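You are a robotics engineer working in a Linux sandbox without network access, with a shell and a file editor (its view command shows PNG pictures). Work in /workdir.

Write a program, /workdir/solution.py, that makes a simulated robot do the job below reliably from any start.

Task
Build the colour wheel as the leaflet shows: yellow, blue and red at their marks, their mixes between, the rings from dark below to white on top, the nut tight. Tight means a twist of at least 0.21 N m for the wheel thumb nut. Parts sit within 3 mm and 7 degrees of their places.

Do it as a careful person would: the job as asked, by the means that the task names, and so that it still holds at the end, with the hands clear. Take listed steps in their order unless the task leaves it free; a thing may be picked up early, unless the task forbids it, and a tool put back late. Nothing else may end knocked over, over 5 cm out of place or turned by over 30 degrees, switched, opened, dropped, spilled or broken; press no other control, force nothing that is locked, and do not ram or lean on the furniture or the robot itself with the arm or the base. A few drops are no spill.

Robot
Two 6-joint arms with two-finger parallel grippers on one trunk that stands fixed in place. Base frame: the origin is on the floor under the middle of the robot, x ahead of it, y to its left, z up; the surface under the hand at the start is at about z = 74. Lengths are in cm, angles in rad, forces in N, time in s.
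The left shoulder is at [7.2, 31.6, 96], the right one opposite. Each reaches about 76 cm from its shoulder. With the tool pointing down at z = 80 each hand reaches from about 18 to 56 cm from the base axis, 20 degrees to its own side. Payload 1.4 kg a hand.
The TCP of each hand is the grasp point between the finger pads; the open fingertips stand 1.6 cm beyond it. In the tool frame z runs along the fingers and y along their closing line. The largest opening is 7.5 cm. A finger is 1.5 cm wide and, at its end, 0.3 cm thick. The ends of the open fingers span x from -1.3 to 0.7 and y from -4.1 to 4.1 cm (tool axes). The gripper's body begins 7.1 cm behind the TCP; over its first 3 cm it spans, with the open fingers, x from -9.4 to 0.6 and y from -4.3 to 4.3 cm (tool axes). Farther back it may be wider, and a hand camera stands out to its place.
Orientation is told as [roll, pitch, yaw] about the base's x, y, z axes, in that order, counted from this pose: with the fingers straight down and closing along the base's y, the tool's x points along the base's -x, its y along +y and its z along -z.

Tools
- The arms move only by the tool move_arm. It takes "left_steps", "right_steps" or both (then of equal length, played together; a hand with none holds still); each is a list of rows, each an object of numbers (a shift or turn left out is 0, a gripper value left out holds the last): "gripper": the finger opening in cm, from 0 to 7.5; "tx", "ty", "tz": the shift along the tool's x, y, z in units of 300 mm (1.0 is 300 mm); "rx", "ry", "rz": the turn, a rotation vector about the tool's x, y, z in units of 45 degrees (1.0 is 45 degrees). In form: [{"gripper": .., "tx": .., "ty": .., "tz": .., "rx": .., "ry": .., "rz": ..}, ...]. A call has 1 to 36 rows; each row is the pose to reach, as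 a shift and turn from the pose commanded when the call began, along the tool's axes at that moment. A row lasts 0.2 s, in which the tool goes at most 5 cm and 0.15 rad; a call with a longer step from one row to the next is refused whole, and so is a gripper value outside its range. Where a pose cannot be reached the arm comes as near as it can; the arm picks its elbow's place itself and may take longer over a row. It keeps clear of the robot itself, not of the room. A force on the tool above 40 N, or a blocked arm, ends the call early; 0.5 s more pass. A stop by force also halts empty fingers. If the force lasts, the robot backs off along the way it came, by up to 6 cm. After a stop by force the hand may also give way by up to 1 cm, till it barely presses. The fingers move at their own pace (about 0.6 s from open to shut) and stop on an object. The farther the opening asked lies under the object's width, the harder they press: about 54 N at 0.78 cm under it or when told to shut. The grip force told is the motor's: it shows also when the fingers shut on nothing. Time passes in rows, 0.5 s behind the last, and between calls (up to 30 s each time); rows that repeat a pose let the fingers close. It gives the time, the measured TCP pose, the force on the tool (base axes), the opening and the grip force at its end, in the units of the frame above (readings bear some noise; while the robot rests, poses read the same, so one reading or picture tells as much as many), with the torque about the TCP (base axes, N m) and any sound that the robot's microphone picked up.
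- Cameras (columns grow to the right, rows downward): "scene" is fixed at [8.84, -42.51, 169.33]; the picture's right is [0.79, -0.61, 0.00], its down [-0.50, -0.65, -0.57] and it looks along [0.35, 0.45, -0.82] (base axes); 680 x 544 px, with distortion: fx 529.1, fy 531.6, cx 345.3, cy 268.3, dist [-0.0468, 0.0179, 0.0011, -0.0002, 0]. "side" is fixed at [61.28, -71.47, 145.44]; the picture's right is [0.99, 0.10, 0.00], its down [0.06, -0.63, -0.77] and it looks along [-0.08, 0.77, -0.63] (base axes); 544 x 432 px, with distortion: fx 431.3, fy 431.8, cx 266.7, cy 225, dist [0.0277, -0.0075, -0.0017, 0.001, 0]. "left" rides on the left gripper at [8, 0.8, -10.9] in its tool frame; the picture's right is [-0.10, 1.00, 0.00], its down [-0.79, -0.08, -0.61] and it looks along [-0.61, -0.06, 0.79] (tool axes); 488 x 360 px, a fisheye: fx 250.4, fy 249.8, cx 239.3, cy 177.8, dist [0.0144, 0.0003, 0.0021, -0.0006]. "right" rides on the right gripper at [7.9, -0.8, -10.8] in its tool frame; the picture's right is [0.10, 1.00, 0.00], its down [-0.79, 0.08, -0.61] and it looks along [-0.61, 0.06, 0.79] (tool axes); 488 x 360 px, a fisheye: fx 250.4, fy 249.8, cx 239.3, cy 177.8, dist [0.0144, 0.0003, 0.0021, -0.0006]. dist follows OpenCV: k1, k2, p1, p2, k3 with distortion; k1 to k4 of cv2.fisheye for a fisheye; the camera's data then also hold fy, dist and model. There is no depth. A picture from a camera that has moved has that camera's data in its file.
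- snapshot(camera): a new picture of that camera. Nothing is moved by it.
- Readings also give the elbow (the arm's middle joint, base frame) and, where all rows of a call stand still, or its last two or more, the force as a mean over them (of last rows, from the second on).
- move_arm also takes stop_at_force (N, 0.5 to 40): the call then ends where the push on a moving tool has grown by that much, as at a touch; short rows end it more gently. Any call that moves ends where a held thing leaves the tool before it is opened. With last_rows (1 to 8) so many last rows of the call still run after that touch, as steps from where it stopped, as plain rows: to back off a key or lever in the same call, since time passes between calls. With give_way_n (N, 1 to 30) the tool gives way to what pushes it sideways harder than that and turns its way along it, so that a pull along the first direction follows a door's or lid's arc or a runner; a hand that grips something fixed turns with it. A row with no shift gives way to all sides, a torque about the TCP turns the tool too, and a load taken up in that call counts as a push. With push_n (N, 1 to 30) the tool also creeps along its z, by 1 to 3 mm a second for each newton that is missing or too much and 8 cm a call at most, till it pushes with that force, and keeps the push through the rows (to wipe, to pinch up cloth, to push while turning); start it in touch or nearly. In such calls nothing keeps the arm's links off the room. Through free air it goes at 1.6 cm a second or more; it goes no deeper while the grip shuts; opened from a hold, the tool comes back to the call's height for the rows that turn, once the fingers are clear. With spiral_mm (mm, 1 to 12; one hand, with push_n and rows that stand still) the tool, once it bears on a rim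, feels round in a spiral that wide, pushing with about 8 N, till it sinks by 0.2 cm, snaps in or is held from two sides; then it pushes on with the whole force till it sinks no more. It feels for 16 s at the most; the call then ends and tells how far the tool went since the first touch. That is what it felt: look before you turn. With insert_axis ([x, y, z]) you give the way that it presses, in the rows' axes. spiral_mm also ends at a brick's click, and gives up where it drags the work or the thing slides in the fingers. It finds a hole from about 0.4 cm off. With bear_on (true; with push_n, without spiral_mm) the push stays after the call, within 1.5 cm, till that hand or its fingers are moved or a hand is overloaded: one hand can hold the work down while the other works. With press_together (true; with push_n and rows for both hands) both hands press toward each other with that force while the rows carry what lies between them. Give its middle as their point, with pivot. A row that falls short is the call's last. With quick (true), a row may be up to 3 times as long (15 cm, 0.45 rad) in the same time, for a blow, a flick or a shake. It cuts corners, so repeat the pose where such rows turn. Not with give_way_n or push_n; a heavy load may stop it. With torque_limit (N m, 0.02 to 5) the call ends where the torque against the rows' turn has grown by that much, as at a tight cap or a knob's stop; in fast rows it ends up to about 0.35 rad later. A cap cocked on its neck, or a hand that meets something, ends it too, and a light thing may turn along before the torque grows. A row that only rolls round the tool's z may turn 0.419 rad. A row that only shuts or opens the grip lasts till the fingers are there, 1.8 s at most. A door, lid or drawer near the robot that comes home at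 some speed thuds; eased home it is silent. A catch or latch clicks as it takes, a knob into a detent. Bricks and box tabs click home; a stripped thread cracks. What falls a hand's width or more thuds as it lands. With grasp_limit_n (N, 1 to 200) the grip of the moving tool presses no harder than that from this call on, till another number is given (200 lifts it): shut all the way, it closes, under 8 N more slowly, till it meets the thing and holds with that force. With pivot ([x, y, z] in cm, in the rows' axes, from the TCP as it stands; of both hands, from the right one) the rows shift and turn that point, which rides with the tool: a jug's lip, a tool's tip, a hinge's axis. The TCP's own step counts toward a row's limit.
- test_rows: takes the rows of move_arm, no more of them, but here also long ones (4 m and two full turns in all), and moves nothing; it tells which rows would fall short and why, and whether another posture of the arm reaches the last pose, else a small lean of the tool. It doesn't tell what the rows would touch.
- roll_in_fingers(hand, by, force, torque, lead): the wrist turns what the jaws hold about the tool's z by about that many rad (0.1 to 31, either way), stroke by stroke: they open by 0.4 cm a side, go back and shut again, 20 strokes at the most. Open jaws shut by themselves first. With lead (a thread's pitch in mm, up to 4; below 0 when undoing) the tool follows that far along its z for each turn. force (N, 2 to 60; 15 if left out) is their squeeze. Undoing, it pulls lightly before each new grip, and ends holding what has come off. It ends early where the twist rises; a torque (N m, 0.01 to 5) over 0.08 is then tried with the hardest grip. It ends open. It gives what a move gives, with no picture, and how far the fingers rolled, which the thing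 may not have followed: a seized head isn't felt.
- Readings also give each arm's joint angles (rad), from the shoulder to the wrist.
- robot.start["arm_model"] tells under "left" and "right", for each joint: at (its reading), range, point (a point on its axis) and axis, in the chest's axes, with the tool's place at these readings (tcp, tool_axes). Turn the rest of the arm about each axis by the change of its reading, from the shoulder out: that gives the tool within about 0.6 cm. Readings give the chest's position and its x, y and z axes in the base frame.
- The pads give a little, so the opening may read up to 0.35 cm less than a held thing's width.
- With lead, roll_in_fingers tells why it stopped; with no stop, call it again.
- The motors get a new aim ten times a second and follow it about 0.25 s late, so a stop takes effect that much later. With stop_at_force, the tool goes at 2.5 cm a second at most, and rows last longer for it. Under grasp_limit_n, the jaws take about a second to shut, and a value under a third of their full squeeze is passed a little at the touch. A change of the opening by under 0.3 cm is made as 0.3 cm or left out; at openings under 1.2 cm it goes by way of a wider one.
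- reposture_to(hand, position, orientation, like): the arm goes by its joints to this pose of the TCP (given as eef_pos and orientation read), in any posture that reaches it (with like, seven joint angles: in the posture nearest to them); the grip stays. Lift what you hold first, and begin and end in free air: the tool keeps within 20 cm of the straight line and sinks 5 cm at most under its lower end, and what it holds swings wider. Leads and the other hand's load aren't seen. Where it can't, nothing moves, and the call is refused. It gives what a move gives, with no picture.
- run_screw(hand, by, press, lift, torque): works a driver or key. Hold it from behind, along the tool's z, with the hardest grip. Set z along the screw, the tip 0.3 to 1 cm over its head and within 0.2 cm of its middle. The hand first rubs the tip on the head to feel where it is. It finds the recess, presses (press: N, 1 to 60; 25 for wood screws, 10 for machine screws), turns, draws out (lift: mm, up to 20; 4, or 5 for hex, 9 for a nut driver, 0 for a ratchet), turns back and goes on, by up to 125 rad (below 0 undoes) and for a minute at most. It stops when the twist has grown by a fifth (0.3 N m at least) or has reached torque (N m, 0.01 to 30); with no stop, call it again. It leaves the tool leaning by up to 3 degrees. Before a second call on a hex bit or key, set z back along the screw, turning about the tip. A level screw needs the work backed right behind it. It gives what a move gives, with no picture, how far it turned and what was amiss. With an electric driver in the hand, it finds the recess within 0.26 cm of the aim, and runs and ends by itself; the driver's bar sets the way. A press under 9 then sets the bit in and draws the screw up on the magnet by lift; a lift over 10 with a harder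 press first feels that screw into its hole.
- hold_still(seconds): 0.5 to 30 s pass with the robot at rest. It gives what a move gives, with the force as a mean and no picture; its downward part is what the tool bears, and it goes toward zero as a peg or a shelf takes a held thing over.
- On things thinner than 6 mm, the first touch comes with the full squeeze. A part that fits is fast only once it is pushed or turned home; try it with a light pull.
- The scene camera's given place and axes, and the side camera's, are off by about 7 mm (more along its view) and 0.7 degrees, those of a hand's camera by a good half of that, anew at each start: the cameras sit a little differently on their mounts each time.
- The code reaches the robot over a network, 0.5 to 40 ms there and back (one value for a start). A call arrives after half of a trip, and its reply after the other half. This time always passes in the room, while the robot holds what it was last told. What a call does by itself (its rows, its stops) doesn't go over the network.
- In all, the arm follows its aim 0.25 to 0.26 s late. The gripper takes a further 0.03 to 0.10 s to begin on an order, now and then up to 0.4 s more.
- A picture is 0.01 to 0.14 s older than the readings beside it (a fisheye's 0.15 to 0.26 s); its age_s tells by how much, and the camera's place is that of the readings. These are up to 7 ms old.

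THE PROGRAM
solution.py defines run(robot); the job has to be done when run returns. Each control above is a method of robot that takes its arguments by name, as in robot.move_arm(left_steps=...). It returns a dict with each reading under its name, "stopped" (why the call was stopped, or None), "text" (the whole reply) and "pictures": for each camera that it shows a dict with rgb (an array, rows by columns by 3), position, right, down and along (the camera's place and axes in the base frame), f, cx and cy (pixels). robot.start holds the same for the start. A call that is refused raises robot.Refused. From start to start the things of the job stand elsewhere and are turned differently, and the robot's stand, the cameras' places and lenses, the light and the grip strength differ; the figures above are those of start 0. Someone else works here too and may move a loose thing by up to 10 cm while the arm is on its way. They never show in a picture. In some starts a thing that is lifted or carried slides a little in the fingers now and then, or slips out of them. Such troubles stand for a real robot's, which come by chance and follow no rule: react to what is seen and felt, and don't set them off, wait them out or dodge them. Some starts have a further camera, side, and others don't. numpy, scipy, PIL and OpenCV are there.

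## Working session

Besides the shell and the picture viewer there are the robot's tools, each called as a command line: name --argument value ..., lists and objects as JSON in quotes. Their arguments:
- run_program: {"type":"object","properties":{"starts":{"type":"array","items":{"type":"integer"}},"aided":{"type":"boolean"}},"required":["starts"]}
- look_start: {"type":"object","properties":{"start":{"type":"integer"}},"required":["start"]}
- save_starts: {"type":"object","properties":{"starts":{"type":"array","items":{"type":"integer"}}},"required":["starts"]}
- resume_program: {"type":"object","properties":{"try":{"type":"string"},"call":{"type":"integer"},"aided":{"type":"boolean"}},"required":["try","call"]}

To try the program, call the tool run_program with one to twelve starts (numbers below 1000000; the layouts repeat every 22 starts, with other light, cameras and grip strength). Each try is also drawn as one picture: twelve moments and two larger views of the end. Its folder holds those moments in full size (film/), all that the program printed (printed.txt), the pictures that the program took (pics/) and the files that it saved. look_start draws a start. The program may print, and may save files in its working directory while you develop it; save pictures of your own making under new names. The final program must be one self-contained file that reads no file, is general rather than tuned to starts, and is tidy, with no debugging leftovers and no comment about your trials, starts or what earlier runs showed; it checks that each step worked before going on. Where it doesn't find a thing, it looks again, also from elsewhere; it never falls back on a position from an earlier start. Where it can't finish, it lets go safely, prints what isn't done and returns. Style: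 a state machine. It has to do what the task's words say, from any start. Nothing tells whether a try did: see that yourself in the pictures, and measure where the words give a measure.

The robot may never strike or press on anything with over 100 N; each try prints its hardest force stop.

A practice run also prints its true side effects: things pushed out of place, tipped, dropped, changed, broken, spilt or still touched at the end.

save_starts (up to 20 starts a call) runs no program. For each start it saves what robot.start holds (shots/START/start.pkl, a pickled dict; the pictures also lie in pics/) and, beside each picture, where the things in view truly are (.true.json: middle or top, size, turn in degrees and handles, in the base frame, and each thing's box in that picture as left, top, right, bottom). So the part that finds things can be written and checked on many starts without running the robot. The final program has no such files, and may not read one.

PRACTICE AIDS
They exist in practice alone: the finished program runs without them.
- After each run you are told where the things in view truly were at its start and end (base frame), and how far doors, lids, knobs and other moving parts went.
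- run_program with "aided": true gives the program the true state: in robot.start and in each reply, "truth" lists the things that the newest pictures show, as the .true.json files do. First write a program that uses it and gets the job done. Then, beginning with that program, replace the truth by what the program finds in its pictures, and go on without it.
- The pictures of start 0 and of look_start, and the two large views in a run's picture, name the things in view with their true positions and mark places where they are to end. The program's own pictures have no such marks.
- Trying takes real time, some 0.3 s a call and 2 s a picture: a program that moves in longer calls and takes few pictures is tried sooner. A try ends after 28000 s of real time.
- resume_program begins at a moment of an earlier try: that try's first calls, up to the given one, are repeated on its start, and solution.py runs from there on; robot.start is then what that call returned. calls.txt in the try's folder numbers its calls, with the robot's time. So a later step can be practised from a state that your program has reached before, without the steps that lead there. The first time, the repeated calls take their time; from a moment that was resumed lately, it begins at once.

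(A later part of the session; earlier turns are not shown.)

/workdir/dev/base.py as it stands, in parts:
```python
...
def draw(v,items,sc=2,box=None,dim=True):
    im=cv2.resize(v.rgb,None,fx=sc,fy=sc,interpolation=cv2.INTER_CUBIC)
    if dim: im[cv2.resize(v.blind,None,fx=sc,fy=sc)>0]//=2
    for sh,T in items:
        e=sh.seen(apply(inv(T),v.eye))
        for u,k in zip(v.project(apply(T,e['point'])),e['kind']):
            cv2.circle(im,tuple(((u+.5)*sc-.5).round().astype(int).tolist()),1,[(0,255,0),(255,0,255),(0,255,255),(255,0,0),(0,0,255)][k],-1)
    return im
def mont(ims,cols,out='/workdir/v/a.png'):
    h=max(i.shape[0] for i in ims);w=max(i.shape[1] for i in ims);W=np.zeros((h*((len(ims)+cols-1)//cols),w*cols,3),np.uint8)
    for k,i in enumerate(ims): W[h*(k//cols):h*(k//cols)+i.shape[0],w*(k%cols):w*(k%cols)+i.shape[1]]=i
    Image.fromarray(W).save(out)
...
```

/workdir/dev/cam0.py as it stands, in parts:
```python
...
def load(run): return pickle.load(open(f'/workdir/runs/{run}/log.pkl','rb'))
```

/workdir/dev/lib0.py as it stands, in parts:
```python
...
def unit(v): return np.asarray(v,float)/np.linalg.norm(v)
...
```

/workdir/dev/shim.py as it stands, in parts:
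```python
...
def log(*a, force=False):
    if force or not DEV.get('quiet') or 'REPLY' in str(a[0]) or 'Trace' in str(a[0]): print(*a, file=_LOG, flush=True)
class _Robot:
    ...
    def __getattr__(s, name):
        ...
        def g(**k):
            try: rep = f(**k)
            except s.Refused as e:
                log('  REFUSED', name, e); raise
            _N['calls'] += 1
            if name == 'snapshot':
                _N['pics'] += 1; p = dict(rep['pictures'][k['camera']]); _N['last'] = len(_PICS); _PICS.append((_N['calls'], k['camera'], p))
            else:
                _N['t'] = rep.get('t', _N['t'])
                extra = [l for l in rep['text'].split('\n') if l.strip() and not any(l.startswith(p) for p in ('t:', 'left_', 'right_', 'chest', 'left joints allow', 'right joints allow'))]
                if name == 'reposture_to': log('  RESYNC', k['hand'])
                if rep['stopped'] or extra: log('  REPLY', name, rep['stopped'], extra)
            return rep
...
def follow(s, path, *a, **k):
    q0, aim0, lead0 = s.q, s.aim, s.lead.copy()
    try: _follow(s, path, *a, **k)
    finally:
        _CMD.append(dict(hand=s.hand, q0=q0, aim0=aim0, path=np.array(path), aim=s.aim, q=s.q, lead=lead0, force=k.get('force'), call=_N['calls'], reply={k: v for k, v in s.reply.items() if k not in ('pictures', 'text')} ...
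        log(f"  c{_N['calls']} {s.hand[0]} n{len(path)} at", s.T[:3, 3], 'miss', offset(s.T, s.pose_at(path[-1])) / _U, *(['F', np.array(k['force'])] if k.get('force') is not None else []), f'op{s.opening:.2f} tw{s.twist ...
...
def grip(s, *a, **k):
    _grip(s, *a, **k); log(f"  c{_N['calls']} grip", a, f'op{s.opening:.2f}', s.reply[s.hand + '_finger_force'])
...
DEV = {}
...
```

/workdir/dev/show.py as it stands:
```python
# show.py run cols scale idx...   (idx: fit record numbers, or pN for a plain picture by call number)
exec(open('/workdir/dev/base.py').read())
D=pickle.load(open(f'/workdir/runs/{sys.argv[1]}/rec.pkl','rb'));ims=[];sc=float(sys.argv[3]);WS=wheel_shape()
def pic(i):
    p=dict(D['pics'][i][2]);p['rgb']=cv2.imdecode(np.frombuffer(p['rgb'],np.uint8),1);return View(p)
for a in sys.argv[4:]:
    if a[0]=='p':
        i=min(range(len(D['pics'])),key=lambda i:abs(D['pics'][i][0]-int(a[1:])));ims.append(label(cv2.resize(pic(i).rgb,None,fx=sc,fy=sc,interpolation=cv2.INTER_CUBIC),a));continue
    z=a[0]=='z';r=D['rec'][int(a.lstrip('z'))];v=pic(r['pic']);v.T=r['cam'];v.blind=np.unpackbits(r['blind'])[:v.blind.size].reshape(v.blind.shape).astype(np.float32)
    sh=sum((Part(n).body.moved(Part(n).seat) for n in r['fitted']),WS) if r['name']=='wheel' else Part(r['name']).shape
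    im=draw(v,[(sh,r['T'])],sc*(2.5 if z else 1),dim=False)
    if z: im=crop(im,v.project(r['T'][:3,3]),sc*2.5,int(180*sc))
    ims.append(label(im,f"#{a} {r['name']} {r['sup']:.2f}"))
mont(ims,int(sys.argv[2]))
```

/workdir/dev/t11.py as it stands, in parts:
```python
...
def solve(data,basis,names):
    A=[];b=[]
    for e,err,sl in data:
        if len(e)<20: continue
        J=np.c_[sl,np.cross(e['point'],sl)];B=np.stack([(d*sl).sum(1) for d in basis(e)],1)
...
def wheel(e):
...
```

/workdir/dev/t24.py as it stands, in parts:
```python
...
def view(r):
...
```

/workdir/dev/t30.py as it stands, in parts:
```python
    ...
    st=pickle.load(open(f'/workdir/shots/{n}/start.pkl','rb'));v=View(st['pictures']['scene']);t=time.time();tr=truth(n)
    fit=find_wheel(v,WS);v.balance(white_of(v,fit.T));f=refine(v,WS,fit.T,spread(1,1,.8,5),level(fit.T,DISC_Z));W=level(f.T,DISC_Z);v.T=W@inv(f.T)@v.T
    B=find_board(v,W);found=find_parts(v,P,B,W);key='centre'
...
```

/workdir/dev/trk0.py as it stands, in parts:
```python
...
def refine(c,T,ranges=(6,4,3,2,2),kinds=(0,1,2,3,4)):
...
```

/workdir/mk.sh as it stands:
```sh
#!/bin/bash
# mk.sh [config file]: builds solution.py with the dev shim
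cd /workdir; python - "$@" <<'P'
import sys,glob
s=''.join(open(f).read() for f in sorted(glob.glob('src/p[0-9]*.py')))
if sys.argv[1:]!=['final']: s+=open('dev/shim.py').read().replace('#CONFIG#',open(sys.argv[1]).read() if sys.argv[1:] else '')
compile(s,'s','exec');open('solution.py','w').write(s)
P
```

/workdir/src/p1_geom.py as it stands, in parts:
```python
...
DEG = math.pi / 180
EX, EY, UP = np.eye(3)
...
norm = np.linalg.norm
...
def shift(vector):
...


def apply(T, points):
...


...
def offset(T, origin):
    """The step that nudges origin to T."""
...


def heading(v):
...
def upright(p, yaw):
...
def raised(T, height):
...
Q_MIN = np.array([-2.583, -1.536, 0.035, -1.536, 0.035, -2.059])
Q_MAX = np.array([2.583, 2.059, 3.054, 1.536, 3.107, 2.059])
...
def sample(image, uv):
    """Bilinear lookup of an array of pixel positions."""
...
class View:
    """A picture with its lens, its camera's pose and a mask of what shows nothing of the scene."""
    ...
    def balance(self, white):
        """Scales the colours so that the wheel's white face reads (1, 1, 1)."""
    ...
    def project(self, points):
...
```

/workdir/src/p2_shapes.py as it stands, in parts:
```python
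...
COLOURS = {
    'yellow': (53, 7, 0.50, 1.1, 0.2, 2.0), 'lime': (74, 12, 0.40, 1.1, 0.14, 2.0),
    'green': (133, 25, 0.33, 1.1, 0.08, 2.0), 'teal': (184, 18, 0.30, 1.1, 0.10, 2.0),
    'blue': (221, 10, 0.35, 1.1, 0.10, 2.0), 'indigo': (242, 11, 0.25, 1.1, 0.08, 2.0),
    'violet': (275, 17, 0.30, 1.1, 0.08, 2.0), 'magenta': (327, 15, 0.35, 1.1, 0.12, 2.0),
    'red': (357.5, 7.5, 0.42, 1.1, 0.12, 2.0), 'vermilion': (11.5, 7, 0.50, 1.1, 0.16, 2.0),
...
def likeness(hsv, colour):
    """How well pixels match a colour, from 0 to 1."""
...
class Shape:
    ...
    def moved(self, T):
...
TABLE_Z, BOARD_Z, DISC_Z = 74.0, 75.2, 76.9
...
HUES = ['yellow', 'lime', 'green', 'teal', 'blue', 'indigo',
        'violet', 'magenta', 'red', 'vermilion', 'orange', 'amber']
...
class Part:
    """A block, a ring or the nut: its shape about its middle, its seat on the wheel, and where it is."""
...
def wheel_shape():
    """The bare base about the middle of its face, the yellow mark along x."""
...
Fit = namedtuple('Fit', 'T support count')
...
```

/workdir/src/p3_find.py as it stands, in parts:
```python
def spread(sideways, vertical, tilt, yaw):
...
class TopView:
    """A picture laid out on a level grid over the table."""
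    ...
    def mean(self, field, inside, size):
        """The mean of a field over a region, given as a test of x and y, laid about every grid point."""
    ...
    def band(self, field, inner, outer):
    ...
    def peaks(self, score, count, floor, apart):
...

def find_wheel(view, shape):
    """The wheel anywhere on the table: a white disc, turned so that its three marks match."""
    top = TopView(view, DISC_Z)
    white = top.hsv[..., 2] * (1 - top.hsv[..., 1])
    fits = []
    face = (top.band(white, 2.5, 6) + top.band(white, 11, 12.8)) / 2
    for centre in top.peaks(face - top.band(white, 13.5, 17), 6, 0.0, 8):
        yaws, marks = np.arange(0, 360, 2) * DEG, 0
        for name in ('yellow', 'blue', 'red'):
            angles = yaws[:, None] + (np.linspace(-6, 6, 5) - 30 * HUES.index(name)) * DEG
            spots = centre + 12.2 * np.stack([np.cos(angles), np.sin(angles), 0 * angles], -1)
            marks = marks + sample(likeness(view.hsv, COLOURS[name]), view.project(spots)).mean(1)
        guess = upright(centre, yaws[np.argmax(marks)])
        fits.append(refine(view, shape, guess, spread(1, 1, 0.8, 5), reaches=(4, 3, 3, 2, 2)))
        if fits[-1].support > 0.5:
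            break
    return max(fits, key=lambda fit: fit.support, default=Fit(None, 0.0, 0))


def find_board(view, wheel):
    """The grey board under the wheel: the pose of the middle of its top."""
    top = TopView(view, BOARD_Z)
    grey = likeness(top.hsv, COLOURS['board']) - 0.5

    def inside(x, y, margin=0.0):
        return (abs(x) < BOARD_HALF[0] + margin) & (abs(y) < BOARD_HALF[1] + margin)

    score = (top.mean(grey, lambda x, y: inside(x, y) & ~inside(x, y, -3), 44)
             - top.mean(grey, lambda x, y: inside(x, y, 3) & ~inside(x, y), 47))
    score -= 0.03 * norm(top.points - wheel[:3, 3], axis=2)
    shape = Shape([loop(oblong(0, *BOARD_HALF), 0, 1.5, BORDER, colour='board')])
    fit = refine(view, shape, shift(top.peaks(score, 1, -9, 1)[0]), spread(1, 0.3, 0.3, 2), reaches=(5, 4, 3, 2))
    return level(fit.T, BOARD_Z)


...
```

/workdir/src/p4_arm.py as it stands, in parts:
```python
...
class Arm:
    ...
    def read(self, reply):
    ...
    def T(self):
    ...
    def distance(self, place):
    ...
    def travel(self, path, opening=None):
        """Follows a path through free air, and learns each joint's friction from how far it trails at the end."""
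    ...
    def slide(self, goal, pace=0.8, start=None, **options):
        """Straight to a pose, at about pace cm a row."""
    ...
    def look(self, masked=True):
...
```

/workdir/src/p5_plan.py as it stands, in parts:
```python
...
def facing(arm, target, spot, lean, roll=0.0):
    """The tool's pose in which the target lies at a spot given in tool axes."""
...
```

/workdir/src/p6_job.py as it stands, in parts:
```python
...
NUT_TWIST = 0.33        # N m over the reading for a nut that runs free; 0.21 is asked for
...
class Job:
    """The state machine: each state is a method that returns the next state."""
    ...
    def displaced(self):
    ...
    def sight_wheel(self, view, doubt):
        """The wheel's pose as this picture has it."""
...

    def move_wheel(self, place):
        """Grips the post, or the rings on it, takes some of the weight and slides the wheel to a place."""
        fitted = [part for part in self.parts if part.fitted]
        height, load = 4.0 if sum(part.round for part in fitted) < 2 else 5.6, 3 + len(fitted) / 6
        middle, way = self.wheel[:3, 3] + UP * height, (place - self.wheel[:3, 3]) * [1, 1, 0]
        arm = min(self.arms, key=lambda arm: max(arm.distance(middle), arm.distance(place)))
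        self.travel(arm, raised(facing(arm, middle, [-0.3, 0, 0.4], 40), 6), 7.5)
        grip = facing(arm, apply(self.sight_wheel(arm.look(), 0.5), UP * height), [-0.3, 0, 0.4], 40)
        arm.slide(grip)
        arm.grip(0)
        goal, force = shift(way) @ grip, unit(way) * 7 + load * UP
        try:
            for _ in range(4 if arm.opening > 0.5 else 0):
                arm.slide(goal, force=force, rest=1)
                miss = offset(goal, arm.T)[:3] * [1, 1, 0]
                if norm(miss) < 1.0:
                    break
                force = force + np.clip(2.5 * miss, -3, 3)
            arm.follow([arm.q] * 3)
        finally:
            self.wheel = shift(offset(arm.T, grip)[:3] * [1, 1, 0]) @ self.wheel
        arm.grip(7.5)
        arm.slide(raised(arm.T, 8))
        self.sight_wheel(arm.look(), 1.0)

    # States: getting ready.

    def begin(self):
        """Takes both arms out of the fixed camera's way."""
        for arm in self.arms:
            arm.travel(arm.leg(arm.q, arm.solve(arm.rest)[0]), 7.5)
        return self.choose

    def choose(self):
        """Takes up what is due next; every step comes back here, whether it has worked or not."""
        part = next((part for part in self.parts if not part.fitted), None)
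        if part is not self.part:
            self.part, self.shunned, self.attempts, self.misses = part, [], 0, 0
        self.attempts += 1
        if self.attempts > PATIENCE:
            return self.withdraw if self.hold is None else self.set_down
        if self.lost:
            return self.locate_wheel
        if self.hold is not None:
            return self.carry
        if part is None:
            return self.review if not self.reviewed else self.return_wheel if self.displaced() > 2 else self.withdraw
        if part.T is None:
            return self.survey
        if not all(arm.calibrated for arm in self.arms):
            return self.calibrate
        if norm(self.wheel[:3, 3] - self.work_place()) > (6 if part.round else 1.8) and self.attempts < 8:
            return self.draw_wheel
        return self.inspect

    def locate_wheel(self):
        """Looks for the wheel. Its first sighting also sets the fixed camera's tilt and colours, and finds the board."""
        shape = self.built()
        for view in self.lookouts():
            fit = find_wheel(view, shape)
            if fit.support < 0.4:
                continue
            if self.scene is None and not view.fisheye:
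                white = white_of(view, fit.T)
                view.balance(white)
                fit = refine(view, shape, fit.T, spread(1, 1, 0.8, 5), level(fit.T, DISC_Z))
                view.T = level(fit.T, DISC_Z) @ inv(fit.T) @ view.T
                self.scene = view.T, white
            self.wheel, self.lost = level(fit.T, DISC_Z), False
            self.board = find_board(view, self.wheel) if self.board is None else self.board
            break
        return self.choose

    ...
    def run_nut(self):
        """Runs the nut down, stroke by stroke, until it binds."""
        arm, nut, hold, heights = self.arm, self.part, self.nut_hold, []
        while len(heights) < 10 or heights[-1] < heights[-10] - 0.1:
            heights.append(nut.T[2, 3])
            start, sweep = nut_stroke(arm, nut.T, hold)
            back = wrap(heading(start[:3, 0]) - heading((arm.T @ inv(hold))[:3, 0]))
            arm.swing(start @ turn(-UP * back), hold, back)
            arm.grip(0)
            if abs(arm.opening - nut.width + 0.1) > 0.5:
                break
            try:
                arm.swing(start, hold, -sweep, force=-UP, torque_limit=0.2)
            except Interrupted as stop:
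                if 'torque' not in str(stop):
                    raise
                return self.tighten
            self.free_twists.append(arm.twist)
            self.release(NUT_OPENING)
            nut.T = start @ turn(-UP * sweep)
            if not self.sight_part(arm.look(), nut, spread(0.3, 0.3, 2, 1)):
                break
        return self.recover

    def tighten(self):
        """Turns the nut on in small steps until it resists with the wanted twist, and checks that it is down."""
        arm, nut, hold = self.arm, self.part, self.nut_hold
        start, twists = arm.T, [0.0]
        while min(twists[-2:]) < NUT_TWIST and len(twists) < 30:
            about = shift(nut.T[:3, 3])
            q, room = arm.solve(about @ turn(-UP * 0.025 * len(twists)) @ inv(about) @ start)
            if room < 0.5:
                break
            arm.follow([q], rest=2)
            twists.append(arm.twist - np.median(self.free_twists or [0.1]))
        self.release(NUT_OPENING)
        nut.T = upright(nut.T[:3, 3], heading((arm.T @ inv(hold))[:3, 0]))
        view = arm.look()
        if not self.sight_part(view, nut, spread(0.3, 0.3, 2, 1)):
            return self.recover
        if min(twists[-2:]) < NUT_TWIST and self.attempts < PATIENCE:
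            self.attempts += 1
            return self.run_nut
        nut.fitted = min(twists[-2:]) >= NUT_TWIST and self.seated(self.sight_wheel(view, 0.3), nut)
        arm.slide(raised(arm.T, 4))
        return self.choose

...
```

View /workdir/v/a.png

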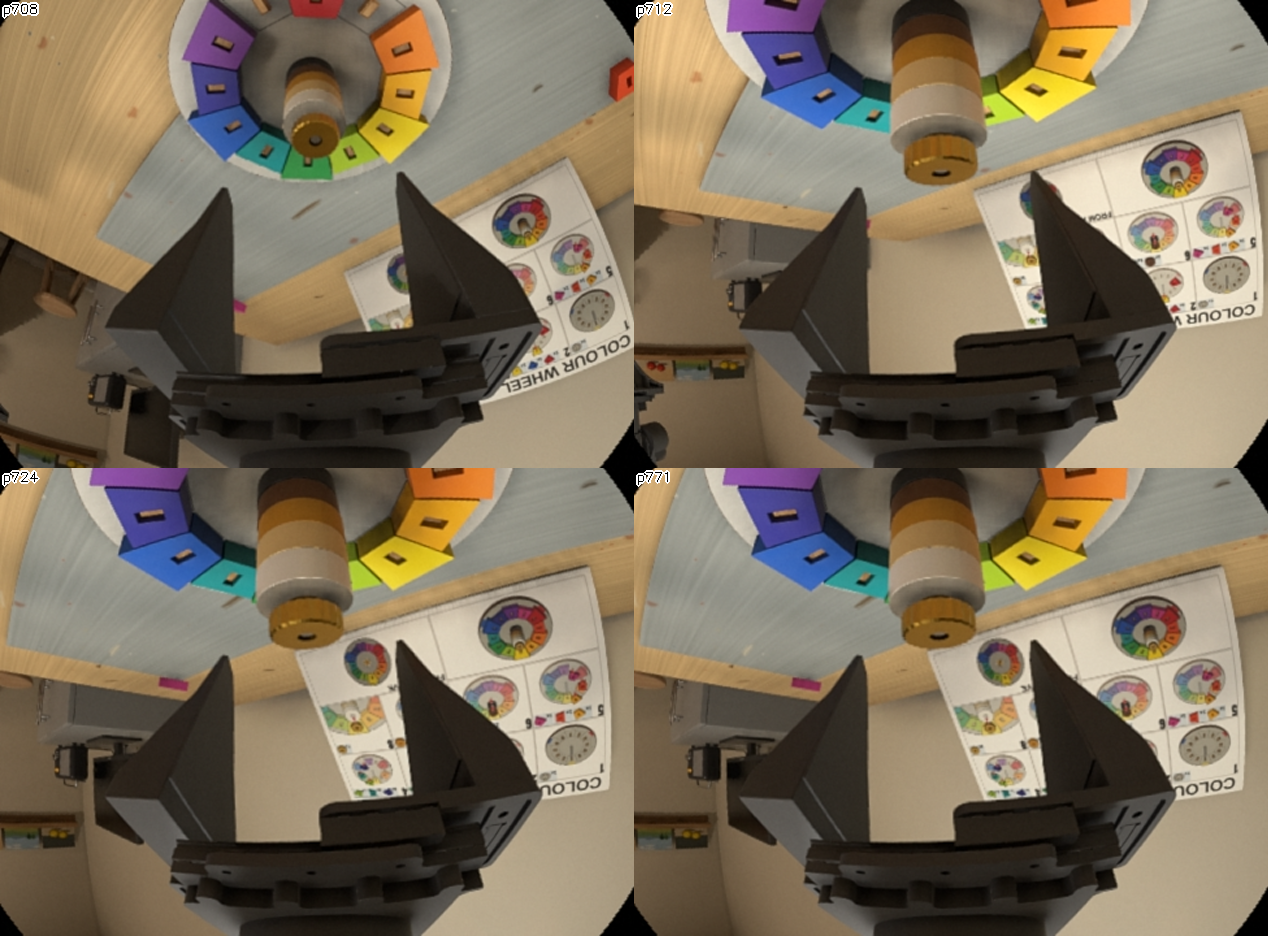

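```bash
cd /workdir; python - <<'P'
exec(open('/workdir/dev/base.py').read())
D=pickle.load(open('runs/019_start1/rec.pkl','rb'))
for c in D['cmd']:
    if c['call'] in (713,715,716,717,718,719,727,728,729):
        r=c['reply'];print(c['call'],'q',c['q'],'want-q',(c['path'][-1]-c['q'])*1000,'aim-q',(c['aim']-c['q'])*1000,r['left_ft_force'],r['left_torque'])
print(Q_MIN,Q_MAX)
P
```

```text
713 q [-0.65  0.53  1.9  -0.02  1.55 -0.01] want-q [ 0.27  0.56 -1.68 -2.79  1.13  1.8 ] aim-q [-10.56  26.73  14.69 -21.61 -17.9  -15.42] [1.0, -0.5, 0.3] [0.05, 0.03, -0.04]
715 q [-0.56  0.74  1.48  0.3   1.62  0.08] want-q [  12.37   25.28    7.39 -151.21   -0.91  -10.14] aim-q [  44.22    3.58  -64.06 -178.25  -39.99   23.36] [-13.4, 1.9, -2.2] [0.42, -0.34, 0.07]
716 q [-0.56  0.74  1.48  0.3   1.62  0.08] want-q [  12.37   24.86    9.39 -149.21    1.09  -15.21] aim-q [  42.16   -2.69  -38.22 -237.16  -70.68  -15.02] [-10.4, 0.0, -0.9] [0.45, -0.14, -0.05]
717 q [-0.56  0.74  1.48  0.3   1.62  0.08] want-q [  12.37   24.45    9.39 -149.21    3.09  -15.21] aim-q [  40.25   -8.93  -52.8  -256.34  -64.84  -15.01] [-12.9, 1.3, -1.0] [0.41, -0.16, -0.05]
718 q [-0.56  0.74  1.47  0.31  1.62  0.08] want-q [  14.88   24.04   12.26 -155.42   -0.42  -11.98] aim-q [0. 0. 0. 0. 0. 0.] [-2.2, 0.3, 2.7] [0.13, -0.08, -0.03]
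719 q [-0.56  0.74  1.47  0.31  1.62  0.08] want-q [ 0.    0.    0.    0.   -2.41  0.  ] aim-q [ 0.    0.    0.    0.   -2.41  0.  ] [-2.0, -0.6, 0.7] [0.14, -0.22, -0.02]
727 q [-0.57  0.74  1.47  0.3   1.56 -0.  ] want-q [   6.81   30.99    1.28 -142.92    0.23    5.24] aim-q [  26.88    6.86  -72.71 -173.42  -11.93   29.25] [-11.7, 3.4, -2.4] [0.1, -0.2, 0.14]
728 q [-0.57  0.75  1.46  0.31  1.56 -0.  ] want-q [   6.81   27.33    9.28 -149.92   -0.22    3.24] aim-q [  21.81   -3.07  -80.4  -243.61  -29.99   24.04] [-12.7, 4.5, -3.4] [0.04, 0.02, -0.01]
729 q [-0.57  0.75  1.46  0.31  1.57 -0.  ] want-q [   7.32   25.53   12.15 -156.13   -1.73    3.4 ] aim-q [0. 0. 0. 0. 0. 0.] [-1.4, -0.5, 3.8] [-0.09, -0.03, -0.06]
[-2.58 -1.54  0.04 -1.54  0.04 -2.06] [2.58 2.06 3.05 1.54 3.11 2.06]
```

```bash
cd /workdir; sed -i "s/('t:', 'left_', 'right_', 'chest', 'left joints allow', 'right joints allow')/('t:', 'left_', 'right_', 'chest', 'left joints allow', 'right joints allow', 'stops so far', 'stopped in')/" dev/shim.py
cat > dev/c8.py <<'E'
def _exp(s):
    arm=s.arms[0];DEV['quiet']=1
    for lean,along,up,dx in DEV['trials']:
        try:
            way=np.array([dx,0,0.]);mid=s.wheel[:3,3]+UP*6.4;W0=s.wheel
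            s.travel(arm,raised(facing(arm,mid,[-.3,0,.4],lean),6),7.5)
            g=facing(arm,apply(s.sight_wheel(arm.look(),.5),UP*6.4),[-.3,0,.4],lean);W0=s.wheel
            arm.slide(g);arm.grip(0);goal=shift(way)@g
            log('trial',lean,along,up,dx,'room',arm.solve(g)[1],arm.solve(goal)[1],force=True)
            def rep(t): r=arm.reply;log('  ',t,offset(arm.T,g)/_U,'aim-q',((arm.aim-arm.q)*1000).round(),r['left_ft_force'],r['left_torque'],force=True)
            arm.follow([arm.q]*2,force=up*UP);rep('up')
            arm.slide(goal,force=unit(way)*along+up*UP,rest=2);rep('go')
            arm.slide(goal,force=unit(way)*along+up*UP,rest=2);rep('go')
            arm.follow([arm.q]*3);rep('ease')
        except Interrupted as e: log('stop',e,force=True)
        s.wheel=shift(offset(arm.T,g)[:3]*[1,1,0])@s.wheel
        arm.grip(7.5);arm.slide(raised(arm.T,8));s.sight_wheel(arm.look(),1.0);log('  wheel moved',offset(s.wheel,W0)/_U,force=True)
Job.exp=_exp
DEV.update(resume=('019_start1',710),state='exp',trials=[(28,4,9,8),(28,4,9,-8),(28,4,13,8),(40,4,9,-8),(40,5,12,8),(28,7,5,-8),(28,6,6,8)])
E
./mk.sh dev/c8.py
```

```text
(no output)
```

resume_program --try "019_start1" --call 710

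```text
start 1: the program ran to its end; ended at 2579 s after 347 calls; force stops 0; side effects: none; picture: runs/020_start1/film.png
truly, at the start (base frame, cm): wheel base middle [54.0, 1.0, 80.8], turned -90.0 degrees; yellow colour block middle [53.5, 29.6, 76.1], turned -130.0 degrees; lime colour block middle [45.1, -30.2, 76.1], turned 57.0 degrees; green colour block middle [38.3, 18.7, 75.8], turned 171.0 degrees; teal colour block middle [52.9, -19.0, 76.1], turned -99.0 degrees; blue colour block middle [48.6, 43.6, 76.1], turned 93.0 degrees; indigo colour block middle [39.6, -44.8, 74.9], turned 72.0 degrees; violet colour block middle [66.6, 21.7, 76.1], turned -47.0 degrees; magenta colour block middle [69.7, -42.9, 75.9], turned -124.0 degrees; red colour block middle [38.7, -17.2, 75.8], turned -164.0 degrees; vermilion colour block middle [67.5, 32.5, 76.1], turned -86.0 degrees; orange colour block middle [60.7, -25.9, 76.1], turned -94.0 degrees; amber colour block middle [36.9, 30.0, 75.5], turned -47.0 degrees; black tone ring middle [62.0, -19.0, 76.0], turned -90.0 degrees; umber tone ring middle [53.0, 21.0, 76.0], turned -90.0 degrees; ochre tone ring middle [51.9, -45.3, 74.8], turned 55.0 degrees
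truly, at the end (base frame, cm): wheel base middle [52.2, 1.2, 80.8], turned -88.0 degrees; yellow colour block middle [61.0, 1.6, 77.9], turned -88.0 degrees; lime colour block middle [59.4, -2.6, 77.9], turned -117.0 degrees; green colour block middle [56.7, -6.0, 77.9], turned -148.0 degrees; teal colour block middle [52.5, -6.9, 77.9], turned -178.0 degrees; blue colour block middle [48.0, -6.6, 77.9], turned 152.0 degrees; indigo colour block middle [45.3, -3.1, 77.9], turned 122.0 degrees; violet colour block middle [43.7, 0.9, 77.9], turned 92.0 degrees; magenta colour block middle [69.5, -43.2, 75.8], turned -122.0 degrees; red colour block middle [47.4, 8.7, 77.9], turned 32.0 degrees; vermilion colour block middle [67.1, 32.4, 76.1], turned -86.0 degrees; orange colour block middle [56.1, 8.7, 77.9], turned -28.0 degrees; amber colour block middle [59.1, 5.6, 77.9], turned -58.0 degrees; black tone ring middle [52.1, 1.3, 77.8], turned -74.0 degrees; umber tone ring middle [52.1, 1.3, 79.4], turned -134.0 degrees; ochre tone ring middle [52.1, 1.2, 81.0], turned 150.0 degrees
Not done: the wheel is not back in its place.
```

```bash
cd /workdir; cut -c1-200 runs/020_start1/log.txt
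```

```text
trial 28 4 9 8 room 11.258398548304676 4.84030095442445
   up [-0.06  0.14 -0.1   0.07 -0.17  0.14] aim-q [-11. -24. -31. -29. -18. -16.] [-2.2, -0.1, -1.9] [-0.03, 0.0, 0.01]
   go [ 4.71  0.17  1.84  0.59  6.35 -1.41] aim-q [  35.   11.  -62. -171.  -67.   37.] [-12.9, 3.0, -1.0] [0.0, 0.03, 0.02]
   go [ 4.76  0.16  1.77  0.6   6.28 -1.39] aim-q [  35.    9.  -22. -212. -103.   37.] [-10.5, 0.7, 2.1] [-0.02, 0.12, 0.0]
   ease [ 4.45 -0.01  1.75  0.53  6.82 -1.64] aim-q [ 11.   9. -22. -26. -25.  18.] [-4.3, 1.5, 0.4] [0.0, 0.01, -0.01]
  wheel moved [ 4.44 -0.19  0.    0.    0.   -2.25]
trial 28 4 9 -8 room 7.780374074431656 13.90111449325559
   up [ 0.    0.05 -0.07  0.41 -0.1   0.37] aim-q [ -9. -31. -17. -41. -11.  -8.] [-2.0, 1.6, -1.4] [-0.08, -0.03, -0.05]
   go [ -3.18  -0.52   3.07  -3.32 -10.28   3.22] aim-q [-56. -59.  30. 105.  92. -40.] [13.0, -0.8, -4.5] [0.07, 0.08, -0.03]
   go [-3.39 -0.52  2.85 -3.15 -9.83  3.13] aim-q [-54.  -2.  28. 146. 126. -38.] [10.4, 1.3, 1.3] [0.05, 0.1, 0.04]
   ease [ -3.02  -0.3    3.04  -3.08 -10.54   3.61] aim-q [-16.  -0.  18.  31.  27. -18.] [4.6, -0.5, 0.6] [0.03, 0.13, -0.01]
  REPLY move_arm None ["left hand out of reach, approached as far as the arm can: row 1 (row 1: the arm can't take that pose from this posture; short by 0.0 cm and 0.052 rad)"]
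  wheel moved [-2.34 -0.55  0.    0.    0.    0.42]
trial 28 4 13 8 room 9.503604810502345 3.0120093697245167
   up [ 0.16 -0.05  0.36  0.17 -0.21 -0.17] aim-q [  7. -51. -30. -53.  15.  11.] [-1.9, 1.6, -2.5] [-0.04, 0.01, -0.01]
   go [ 5.19  0.33  3.99 -0.11  4.57 -1.21] aim-q [  29.   13.  -62. -197.  -61.   32.] [-13.0, 3.7, -3.0] [0.01, 0.08, -0.03]
   go [11.18 -0.48  7.09 -3.45 -9.74  1.1 ] aim-q [ 11.  14.  17. -37. -18.  16.] [-1.0, 0.7, -0.4] [0.0, 0.04, -0.05]
   ease [11.25 -0.31  6.94 -3.13 -9.82  1.21] aim-q [  6.  13.  14. -18. -13.  13.] [-0.2, 0.6, 0.3] [-0.03, 0.01, 0.0]
  REPLY move_arm None ['heard: thud']
S recover None c744 t1858 a1 
S choose None c747 t1865 a1 
S locate_wheel None c747 t1865 a2 
S choose None c770 t1921 a2 
S locate_wheel None c770 t1921 a3 
S choose None c794 t1975 a3 
S locate_wheel None c794 t1975 a4 
S choose None c818 t2028 a4 
S locate_wheel None c818 t2028 a5 
S choose None c842 t2082 a5 
S locate_wheel None c842 t2082 a6 
S choose None c866 t2137 a6 
S locate_wheel None c866 t2137 a7 
S choose None c890 t2194 a7 
S locate_wheel None c890 t2194 a8 
S choose None c914 t2248 a8 
S locate_wheel None c914 t2248 a9 
S choose None c938 t2302 a9 
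S locate_wheel None c938 t2302 a10 
S choose None c962 t2357 a10 
S locate_wheel None c962 t2357 a11 
S choose None c986 t2413 a11 
S locate_wheel None c986 t2413 a12 
S choose None c1009 t2466 a12 
S locate_wheel None c1009 t2466 a13 
S choose None c1032 t2519 a13 
S locate_wheel None c1032 t2519 a14 
S choose None c1056 t2575 a14 
S withdraw None c1056 t2575 a15 
```

```bash
cd /workdir; cat > dev/t31.py <<'E'
exec(open('/workdir/dev/base.py').read())
D=pickle.load(open('runs/020_start1/rec.pkl','rb'));WS=wheel_shape()
st=pickle.loads(D['states'][747][1]);fit=[p['name'] for p in st['_parts'] if p['fitted']];P=[Part(n) for n in fit]
shape=sum((p.body.moved(p.seat) for p in P),WS);ims=[]
print(st['wheel'][:3,3])
for c,cam,p in [x for x in D['pics'] if 747<x[0]<771]:
    p=dict(p);p['rgb']=cv2.imdecode(np.frombuffer(p['rgb'],np.uint8),1);v=View(p)
    if cam=='scene': v.T=st['scene'][0];v.balance(st['scene'][1])
    else: v.balance([a for a in st['_arms'] if a['hand']==cam][0]['white'])
    t=time.time();f=find_wheel(v,shape,P) if len(sys.argv)>1 else find_wheel(v,shape)
    print(c,cam,f.support,None if f.T is None else (f.T[:3,3],heading(f.T[:3,0])/DEG),time.time()-t)
    if len(ims)<4: ims.append(draw(v,[(shape,f.T)] if f.T is not None else [],1 if cam=='scene' else 1.3))
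mont(ims,2)
E
python dev/t31.py
```

```text
[57.37  2.25 76.9 ]
749 scene 0.034964944824564914 (array([77.36,  3.01, 76.78]), 30.127720476867434) 0.8889865875244141
751 left 0.04075516496568463 (array([71.03, 16.43, 77.13]), -132.63212504873587) 0.6902012825012207
753 left 0.03655391762441216 (array([72.06,  3.23, 76.26]), 146.87284715657876) 0.6910226345062256
755 left 0.04123447729834577 (array([78.22, -0.  , 76.93]), 32.51912356188147) 0.6903936862945557
757 left 0.046677773268893955 (array([78.65, -6.49, 76.61]), -43.868882601238106) 0.6888575553894043
759 left 0.025134695702783465 (array([71.07, 73.95, 76.65]), 125.51880617011244) 0.6866955757141113
762 right 0.04698021698714763 (array([71.47,  7.03, 76.9 ]), -177.99090312415868) 0.6879982948303223
764 right 0.04259983703753144 (array([75.34, -1.58, 77.28]), -24.05312154939117) 0.6778717041015625
766 right 0.07468363047286691 (array([78.42, -3.73, 76.72]), 9.999849750255464) 0.6831028461456299
768 right 0.0503384030172547 (array([78.54,  5.21, 76.83]), 117.6001321186857) 0.6790943145751953
770 right 0.024692472330717072 (array([ 57.12, -49.18,  76.44]), -78.06117963849105) 0.6704514026641846
```

View /workdir/v/a.png

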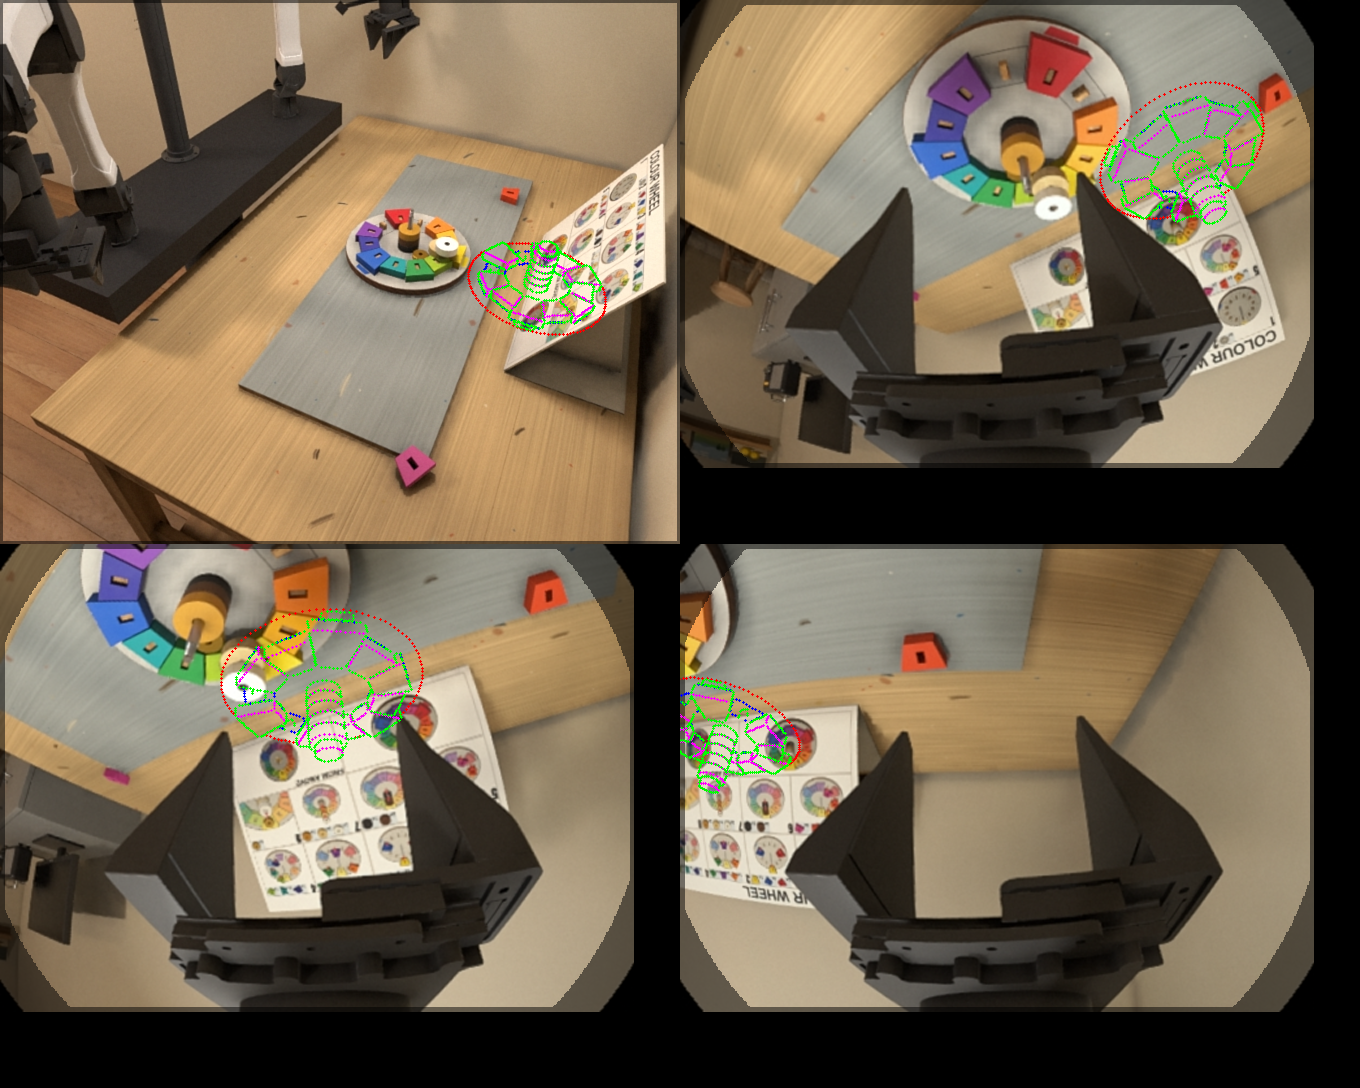

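```bash
cd /workdir; python - <<'P'
exec(open('/workdir/dev/base.py').read())
D=pickle.load(open('runs/020_start1/rec.pkl','rb'))
print([(c,cam) for c,cam,p in D['pics']][:8])
for c in D['cmd']:
    if c['call']<745: r=c['reply'];print(c['call'],r['left_eef_pos'],r['left_opening'],r['left_ft_force'],r['left_torque'])
P
python dev/show.py 020_start1 3 1 p712 p721 p723 p732 p734 p744
```

```text
[(712, 'left'), (721, 'left'), (723, 'left'), (732, 'left'), (735, 'left'), (744, 'left'), (749, 'scene'), (751, 'left')]
711 [45.01, 1.04, 89.95] 7.46 [-2.9, 2.3, 0.0] [-0.06, -0.04, 0.03]
713 [45.12, 0.66, 83.98] 7.46 [1.2, -0.5, 0.7] [-0.01, 0.01, -0.04]
715 [45.25, 0.68, 84.2] 4.21 [-2.2, -0.1, -1.9] [-0.03, 0.0, 0.01]
716 [50.19, 1.18, 85.86] 4.2 [-12.9, 3.0, -1.0] [0.0, 0.03, 0.02]
717 [50.22, 1.17, 85.83] 4.2 [-10.5, 0.7, 2.1] [-0.02, 0.12, 0.0]
718 [49.92, 1.02, 85.81] 4.2 [-4.3, 1.5, 0.4] [0.0, 0.01, -0.01]
720 [50.19, 1.18, 93.93] 7.5 [-3.6, 2.4, -1.9] [-0.05, -0.04, 0.02]
722 [49.56, 0.55, 89.49] 7.5 [2.3, -1.0, 0.3] [0.01, 0.02, -0.03]
724 [49.4, 0.6, 83.99] 7.5 [-1.0, 0.0, 0.0] [0.01, 0.03, -0.02]
726 [49.67, 0.57, 84.3] 4.21 [-2.0, 1.6, -1.4] [-0.08, -0.03, -0.05]
727 [46.22, 0.02, 87.47] 4.2 [13.0, -0.8, -4.5] [0.07, 0.08, -0.03]
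728 [46.05, -0.01, 87.26] 4.2 [10.4, 1.3, 1.3] [0.05, 0.1, 0.04]
729 [46.36, 0.24, 87.33] 4.19 [4.6, -0.5, 0.6] [0.03, 0.13, -0.01]
731 [45.61, 0.25, 95.2] 7.48 [0.7, 0.7, -1.5] [-0.03, -0.01, 0.0]
734 [47.23, 0.37, 89.92] 7.48 [-2.3, 1.9, -0.5] [0.0, -0.06, 0.05]
736 [47.23, 0.28, 84.08] 7.48 [-0.2, 0.5, 1.3] [0.02, 0.03, 0.02]
738 [47.54, 0.3, 84.62] 4.24 [-1.9, 1.6, -2.5] [-0.04, 0.01, -0.01]
739 [52.59, 1.01, 88.04] 4.23 [-13.0, 3.7, -3.0] [0.01, 0.08, -0.03]
740 [58.47, 0.27, 91.34] 4.23 [-1.0, 0.7, -0.4] [0.0, 0.04, -0.05]
741 [58.45, 0.3, 91.22] 4.23 [-0.2, 0.6, 0.3] [-0.03, 0.01, 0.0]
743 [57.35, 1.14, 97.54] 7.5 [-0.3, -0.2, -0.5] [-0.04, 0.0, -0.02]
```

View /workdir/v/a.png

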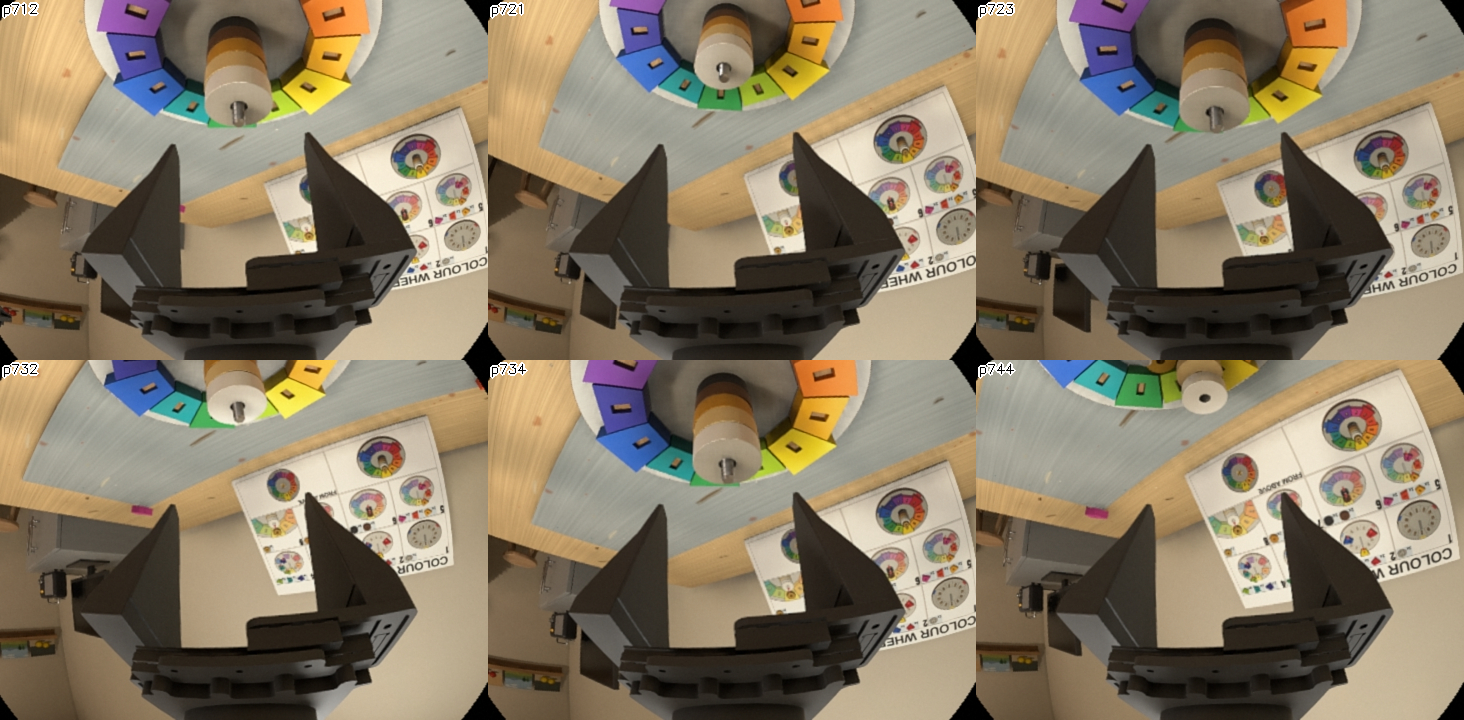

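```bash
cd /workdir; cat > dev/sub.py <<'E'
def sub(f,*pairs):
    f='/workdir/'+f;s=open(f).read()
    for a,b in pairs:
        assert s.count(a)==1,(f,a,s.count(a))
        s=s.replace(a,b)
    open(f,'w').write(s)
def between(f,a,b,new):
    f='/workdir/'+f;s=open(f).read();assert s.count(a)==1,(a,s.count(a));i=s.index(a);j=s.index(b,i+1)
    open(f,'w').write(s[:i]+new+s[j:])
E
python - <<'P'
exec(open('/workdir/dev/sub.py').read())
between('src/p3_find.py','def find_wheel(','def find_board(','''def find_wheel(view, shape, fitted):
    """The wheel anywhere on the table: a white disc, turned so that its three marks and its blocks match."""
    top = TopView(view, DISC_Z)
    white = top.hsv[..., 2] * (1 - top.hsv[..., 1])
    score = (top.band(white, 2.5, 6) + top.band(white, 11, 12.8)) / 2 - top.band(white, 13.5, 17)
    patches = [(name, 12.2, 0) for name in ('yellow', 'blue', 'red')]
    patches += [(part.name, 9.5, part.height) for part in fitted if not part.round]
    for name, _, _ in patches[3:]:
        score += np.minimum(top.band(likeness(top.hsv, COLOURS[name]), 5.5, 11), 0.05) * 2
    fields = {name: likeness(view.hsv, COLOURS[name]) for name, _, _ in patches}
    best, yaws = Fit(None, 0.0, 0), np.arange(0, 360, 2) * DEG
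    for centre in top.peaks(score, 8, 0.0, 8):
        match = 0
        for name, radius, height in patches:
            angles = yaws[:, None] + (np.linspace(-6, 6, 5) - 30 * HUES.index(name)) * DEG
            spots = centre + np.stack([radius * np.cos(angles), radius * np.sin(angles), height + 0 * angles], -1)
            match = match + sample(fields[name], view.project(spots)).mean(1)
        guess = upright(centre, yaws[np.argmax(match)])
        fit = refine(view, shape, guess, spread(1, 1, 0.8, 5), reaches=(4, 3, 3, 2, 2))
        if fit.support < 0.5 and match.max() > 0.3 * len(patches):
            for reach in (14, 8):
                fit = refine(view, shape, fit.T, spread(2, 1, 1.5, 8), guess, (reach, reach, reach / 2, 3, 2, 2))
        best = max(best, fit, key=lambda fit: fit.support)
        if best.support > 0.5:
            break
    return best


''')
sub('src/p6_job.py',
("            fit = find_wheel(view, shape)\n","            fit = find_wheel(view, shape, [part for part in self.parts if part.fitted])\n"),
("force=-UP, torque_limit=0.2)","force=-UP, torque_limit=0.28)"),
("        while min(twists[-2:]) < NUT_TWIST and len(twists) < 30:","        while min(twists[-2:]) < NUT_TWIST and len(twists) < (30 if max(twists) > 0.1 else 7):"),
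)
between('src/p6_job.py','    def move_wheel(','    # States: getting ready','''    def move_wheel(self, place):
        """Grips the post, or the rings on it, takes some of the weight and slides the wheel to a place."""
        fitted = [part for part in self.parts if part.fitted]
        height = 5.6 if sum(part.round for part in fitted) in (2, 3) else 4.0
        middle, way = self.wheel[:3, 3] + UP * height, (place - self.wheel[:3, 3]) * [1, 1, 0]
        arm = min(self.arms, key=lambda arm: max(arm.distance(middle), arm.distance(place)))
        self.travel(arm, raised(facing(arm, middle, [-0.3, 0, 0.4], 37), 7), 7.5)
        grip = facing(arm, apply(self.sight_wheel(arm.look(), 0.5), UP * height), [-0.3, 0, 0.4], 37)
        arm.slide(grip)
        arm.grip(0)
        goal = shift(way) @ grip
        try:
            for _ in range(3 if arm.opening > 0.5 else 0):
                arm.slide(goal, force=unit(way) * 6 + (3 + len(fitted) / 8) * UP, rest=2)
                miss = way - offset(arm.T, grip)[:3] * [1, 1, 0]
                if norm(miss) < 0.8:
                    break
                goal = shift(np.clip(miss, -2, 2)) @ goal
            arm.follow([arm.q] * 3)
        finally:
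            self.wheel = shift(offset(arm.T, grip)[:3] * [1, 1, 0]) @ self.wheel
        arm.grip(7.5)
        arm.slide(raised(arm.T, 8))
        self.sight_wheel(arm.look(), 1.0)

''')
sub('src/p6_job.py',
("""            return self.review if not self.reviewed else self.return_wheel if self.displaced() > 2 else self.withdraw
""","""            if not self.reviewed:
                return self.review
            return self.return_wheel if self.displaced() > (2 if self.attempts < 5 else 4) else self.withdraw
"""))
P
python dev/t31.py 1; sed -i 's/fit=find_wheel(v,WS);/fit=find_wheel(v,WS,[]);/' dev/t30.py; python dev/t30.py 1 14 16
```

```text
[57.37  2.25 76.9 ]
749 scene 0.6322409539880414 (array([50.82,  2.89, 76.91]), 2.2713322550865076) 0.5408370494842529
751 left 0.5720847078708703 (array([52.4 ,  0.72, 77.09]), 1.8966770919528833) 0.3487403392791748
753 left 0.5947212458762261 (array([52.63,  0.99, 76.68]), 3.265081744241743) 0.6015028953552246
755 left 0.04134453245902996 (array([78.24,  0.78, 76.61]), -151.3931150767428) 0.9529478549957275
757 left 0.5819865051538465 (array([52.31,  1.73, 75.77]), 2.9685634546236592) 0.34276461601257324
759 left 0.028214648587960522 (array([71.05, 74.  , 76.69]), 179.56785625452065) 0.9570426940917969
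762 right 0.6201223551327948 (array([50.71,  1.43, 75.98]), 6.254587040890997) 0.34228062629699707
764 right 0.601183847088393 (array([50.81,  0.22, 75.39]), 5.052397107457801) 0.5968306064605713
766 right 0.06032317791807421 (array([77.71, -4.09, 77.02]), 96.52495164507802) 0.9641492366790771
768 right 0.06457660499121452 (array([76.36,  3.31, 76.84]), 133.1342617672367) 0.9268844127655029
770 right 0.02293317441738744 (array([ 48.92, -48.58,  76.84]), -111.43105370145098) 0.9124023914337158
1 sup0.70 4s d [ 1.34 -1.67] board [ 1.56 -0.31] -0.2
14 sup0.11 4s d [-2.81  2.98] board [-3.18  3.81] 0.0 red[ 30.59 -17.69] blue[29.57 31.51] yellow[48.31 27.61] orange[ 64.79 -19.38] violet[65.73 30.01] green[33.83 40.39] indigo[ 40.8  -32.66] teal[ 39.   -18.98] lime[ 30.49 -29.29] amber[30.44 22.02] vermilion[59.58 17.  ] magenta[ 54.78 -42.28] black[ 56.89 -18.83] umber? ochre[ 48.04 -38.52] sand[39.38 29.59] white[56.5  37.98] nut[ 48.05 -29.5 ]
16 sup0.66 4s d [-1.34 -0.87] board [ 1.5  -0.24] -0.5
```

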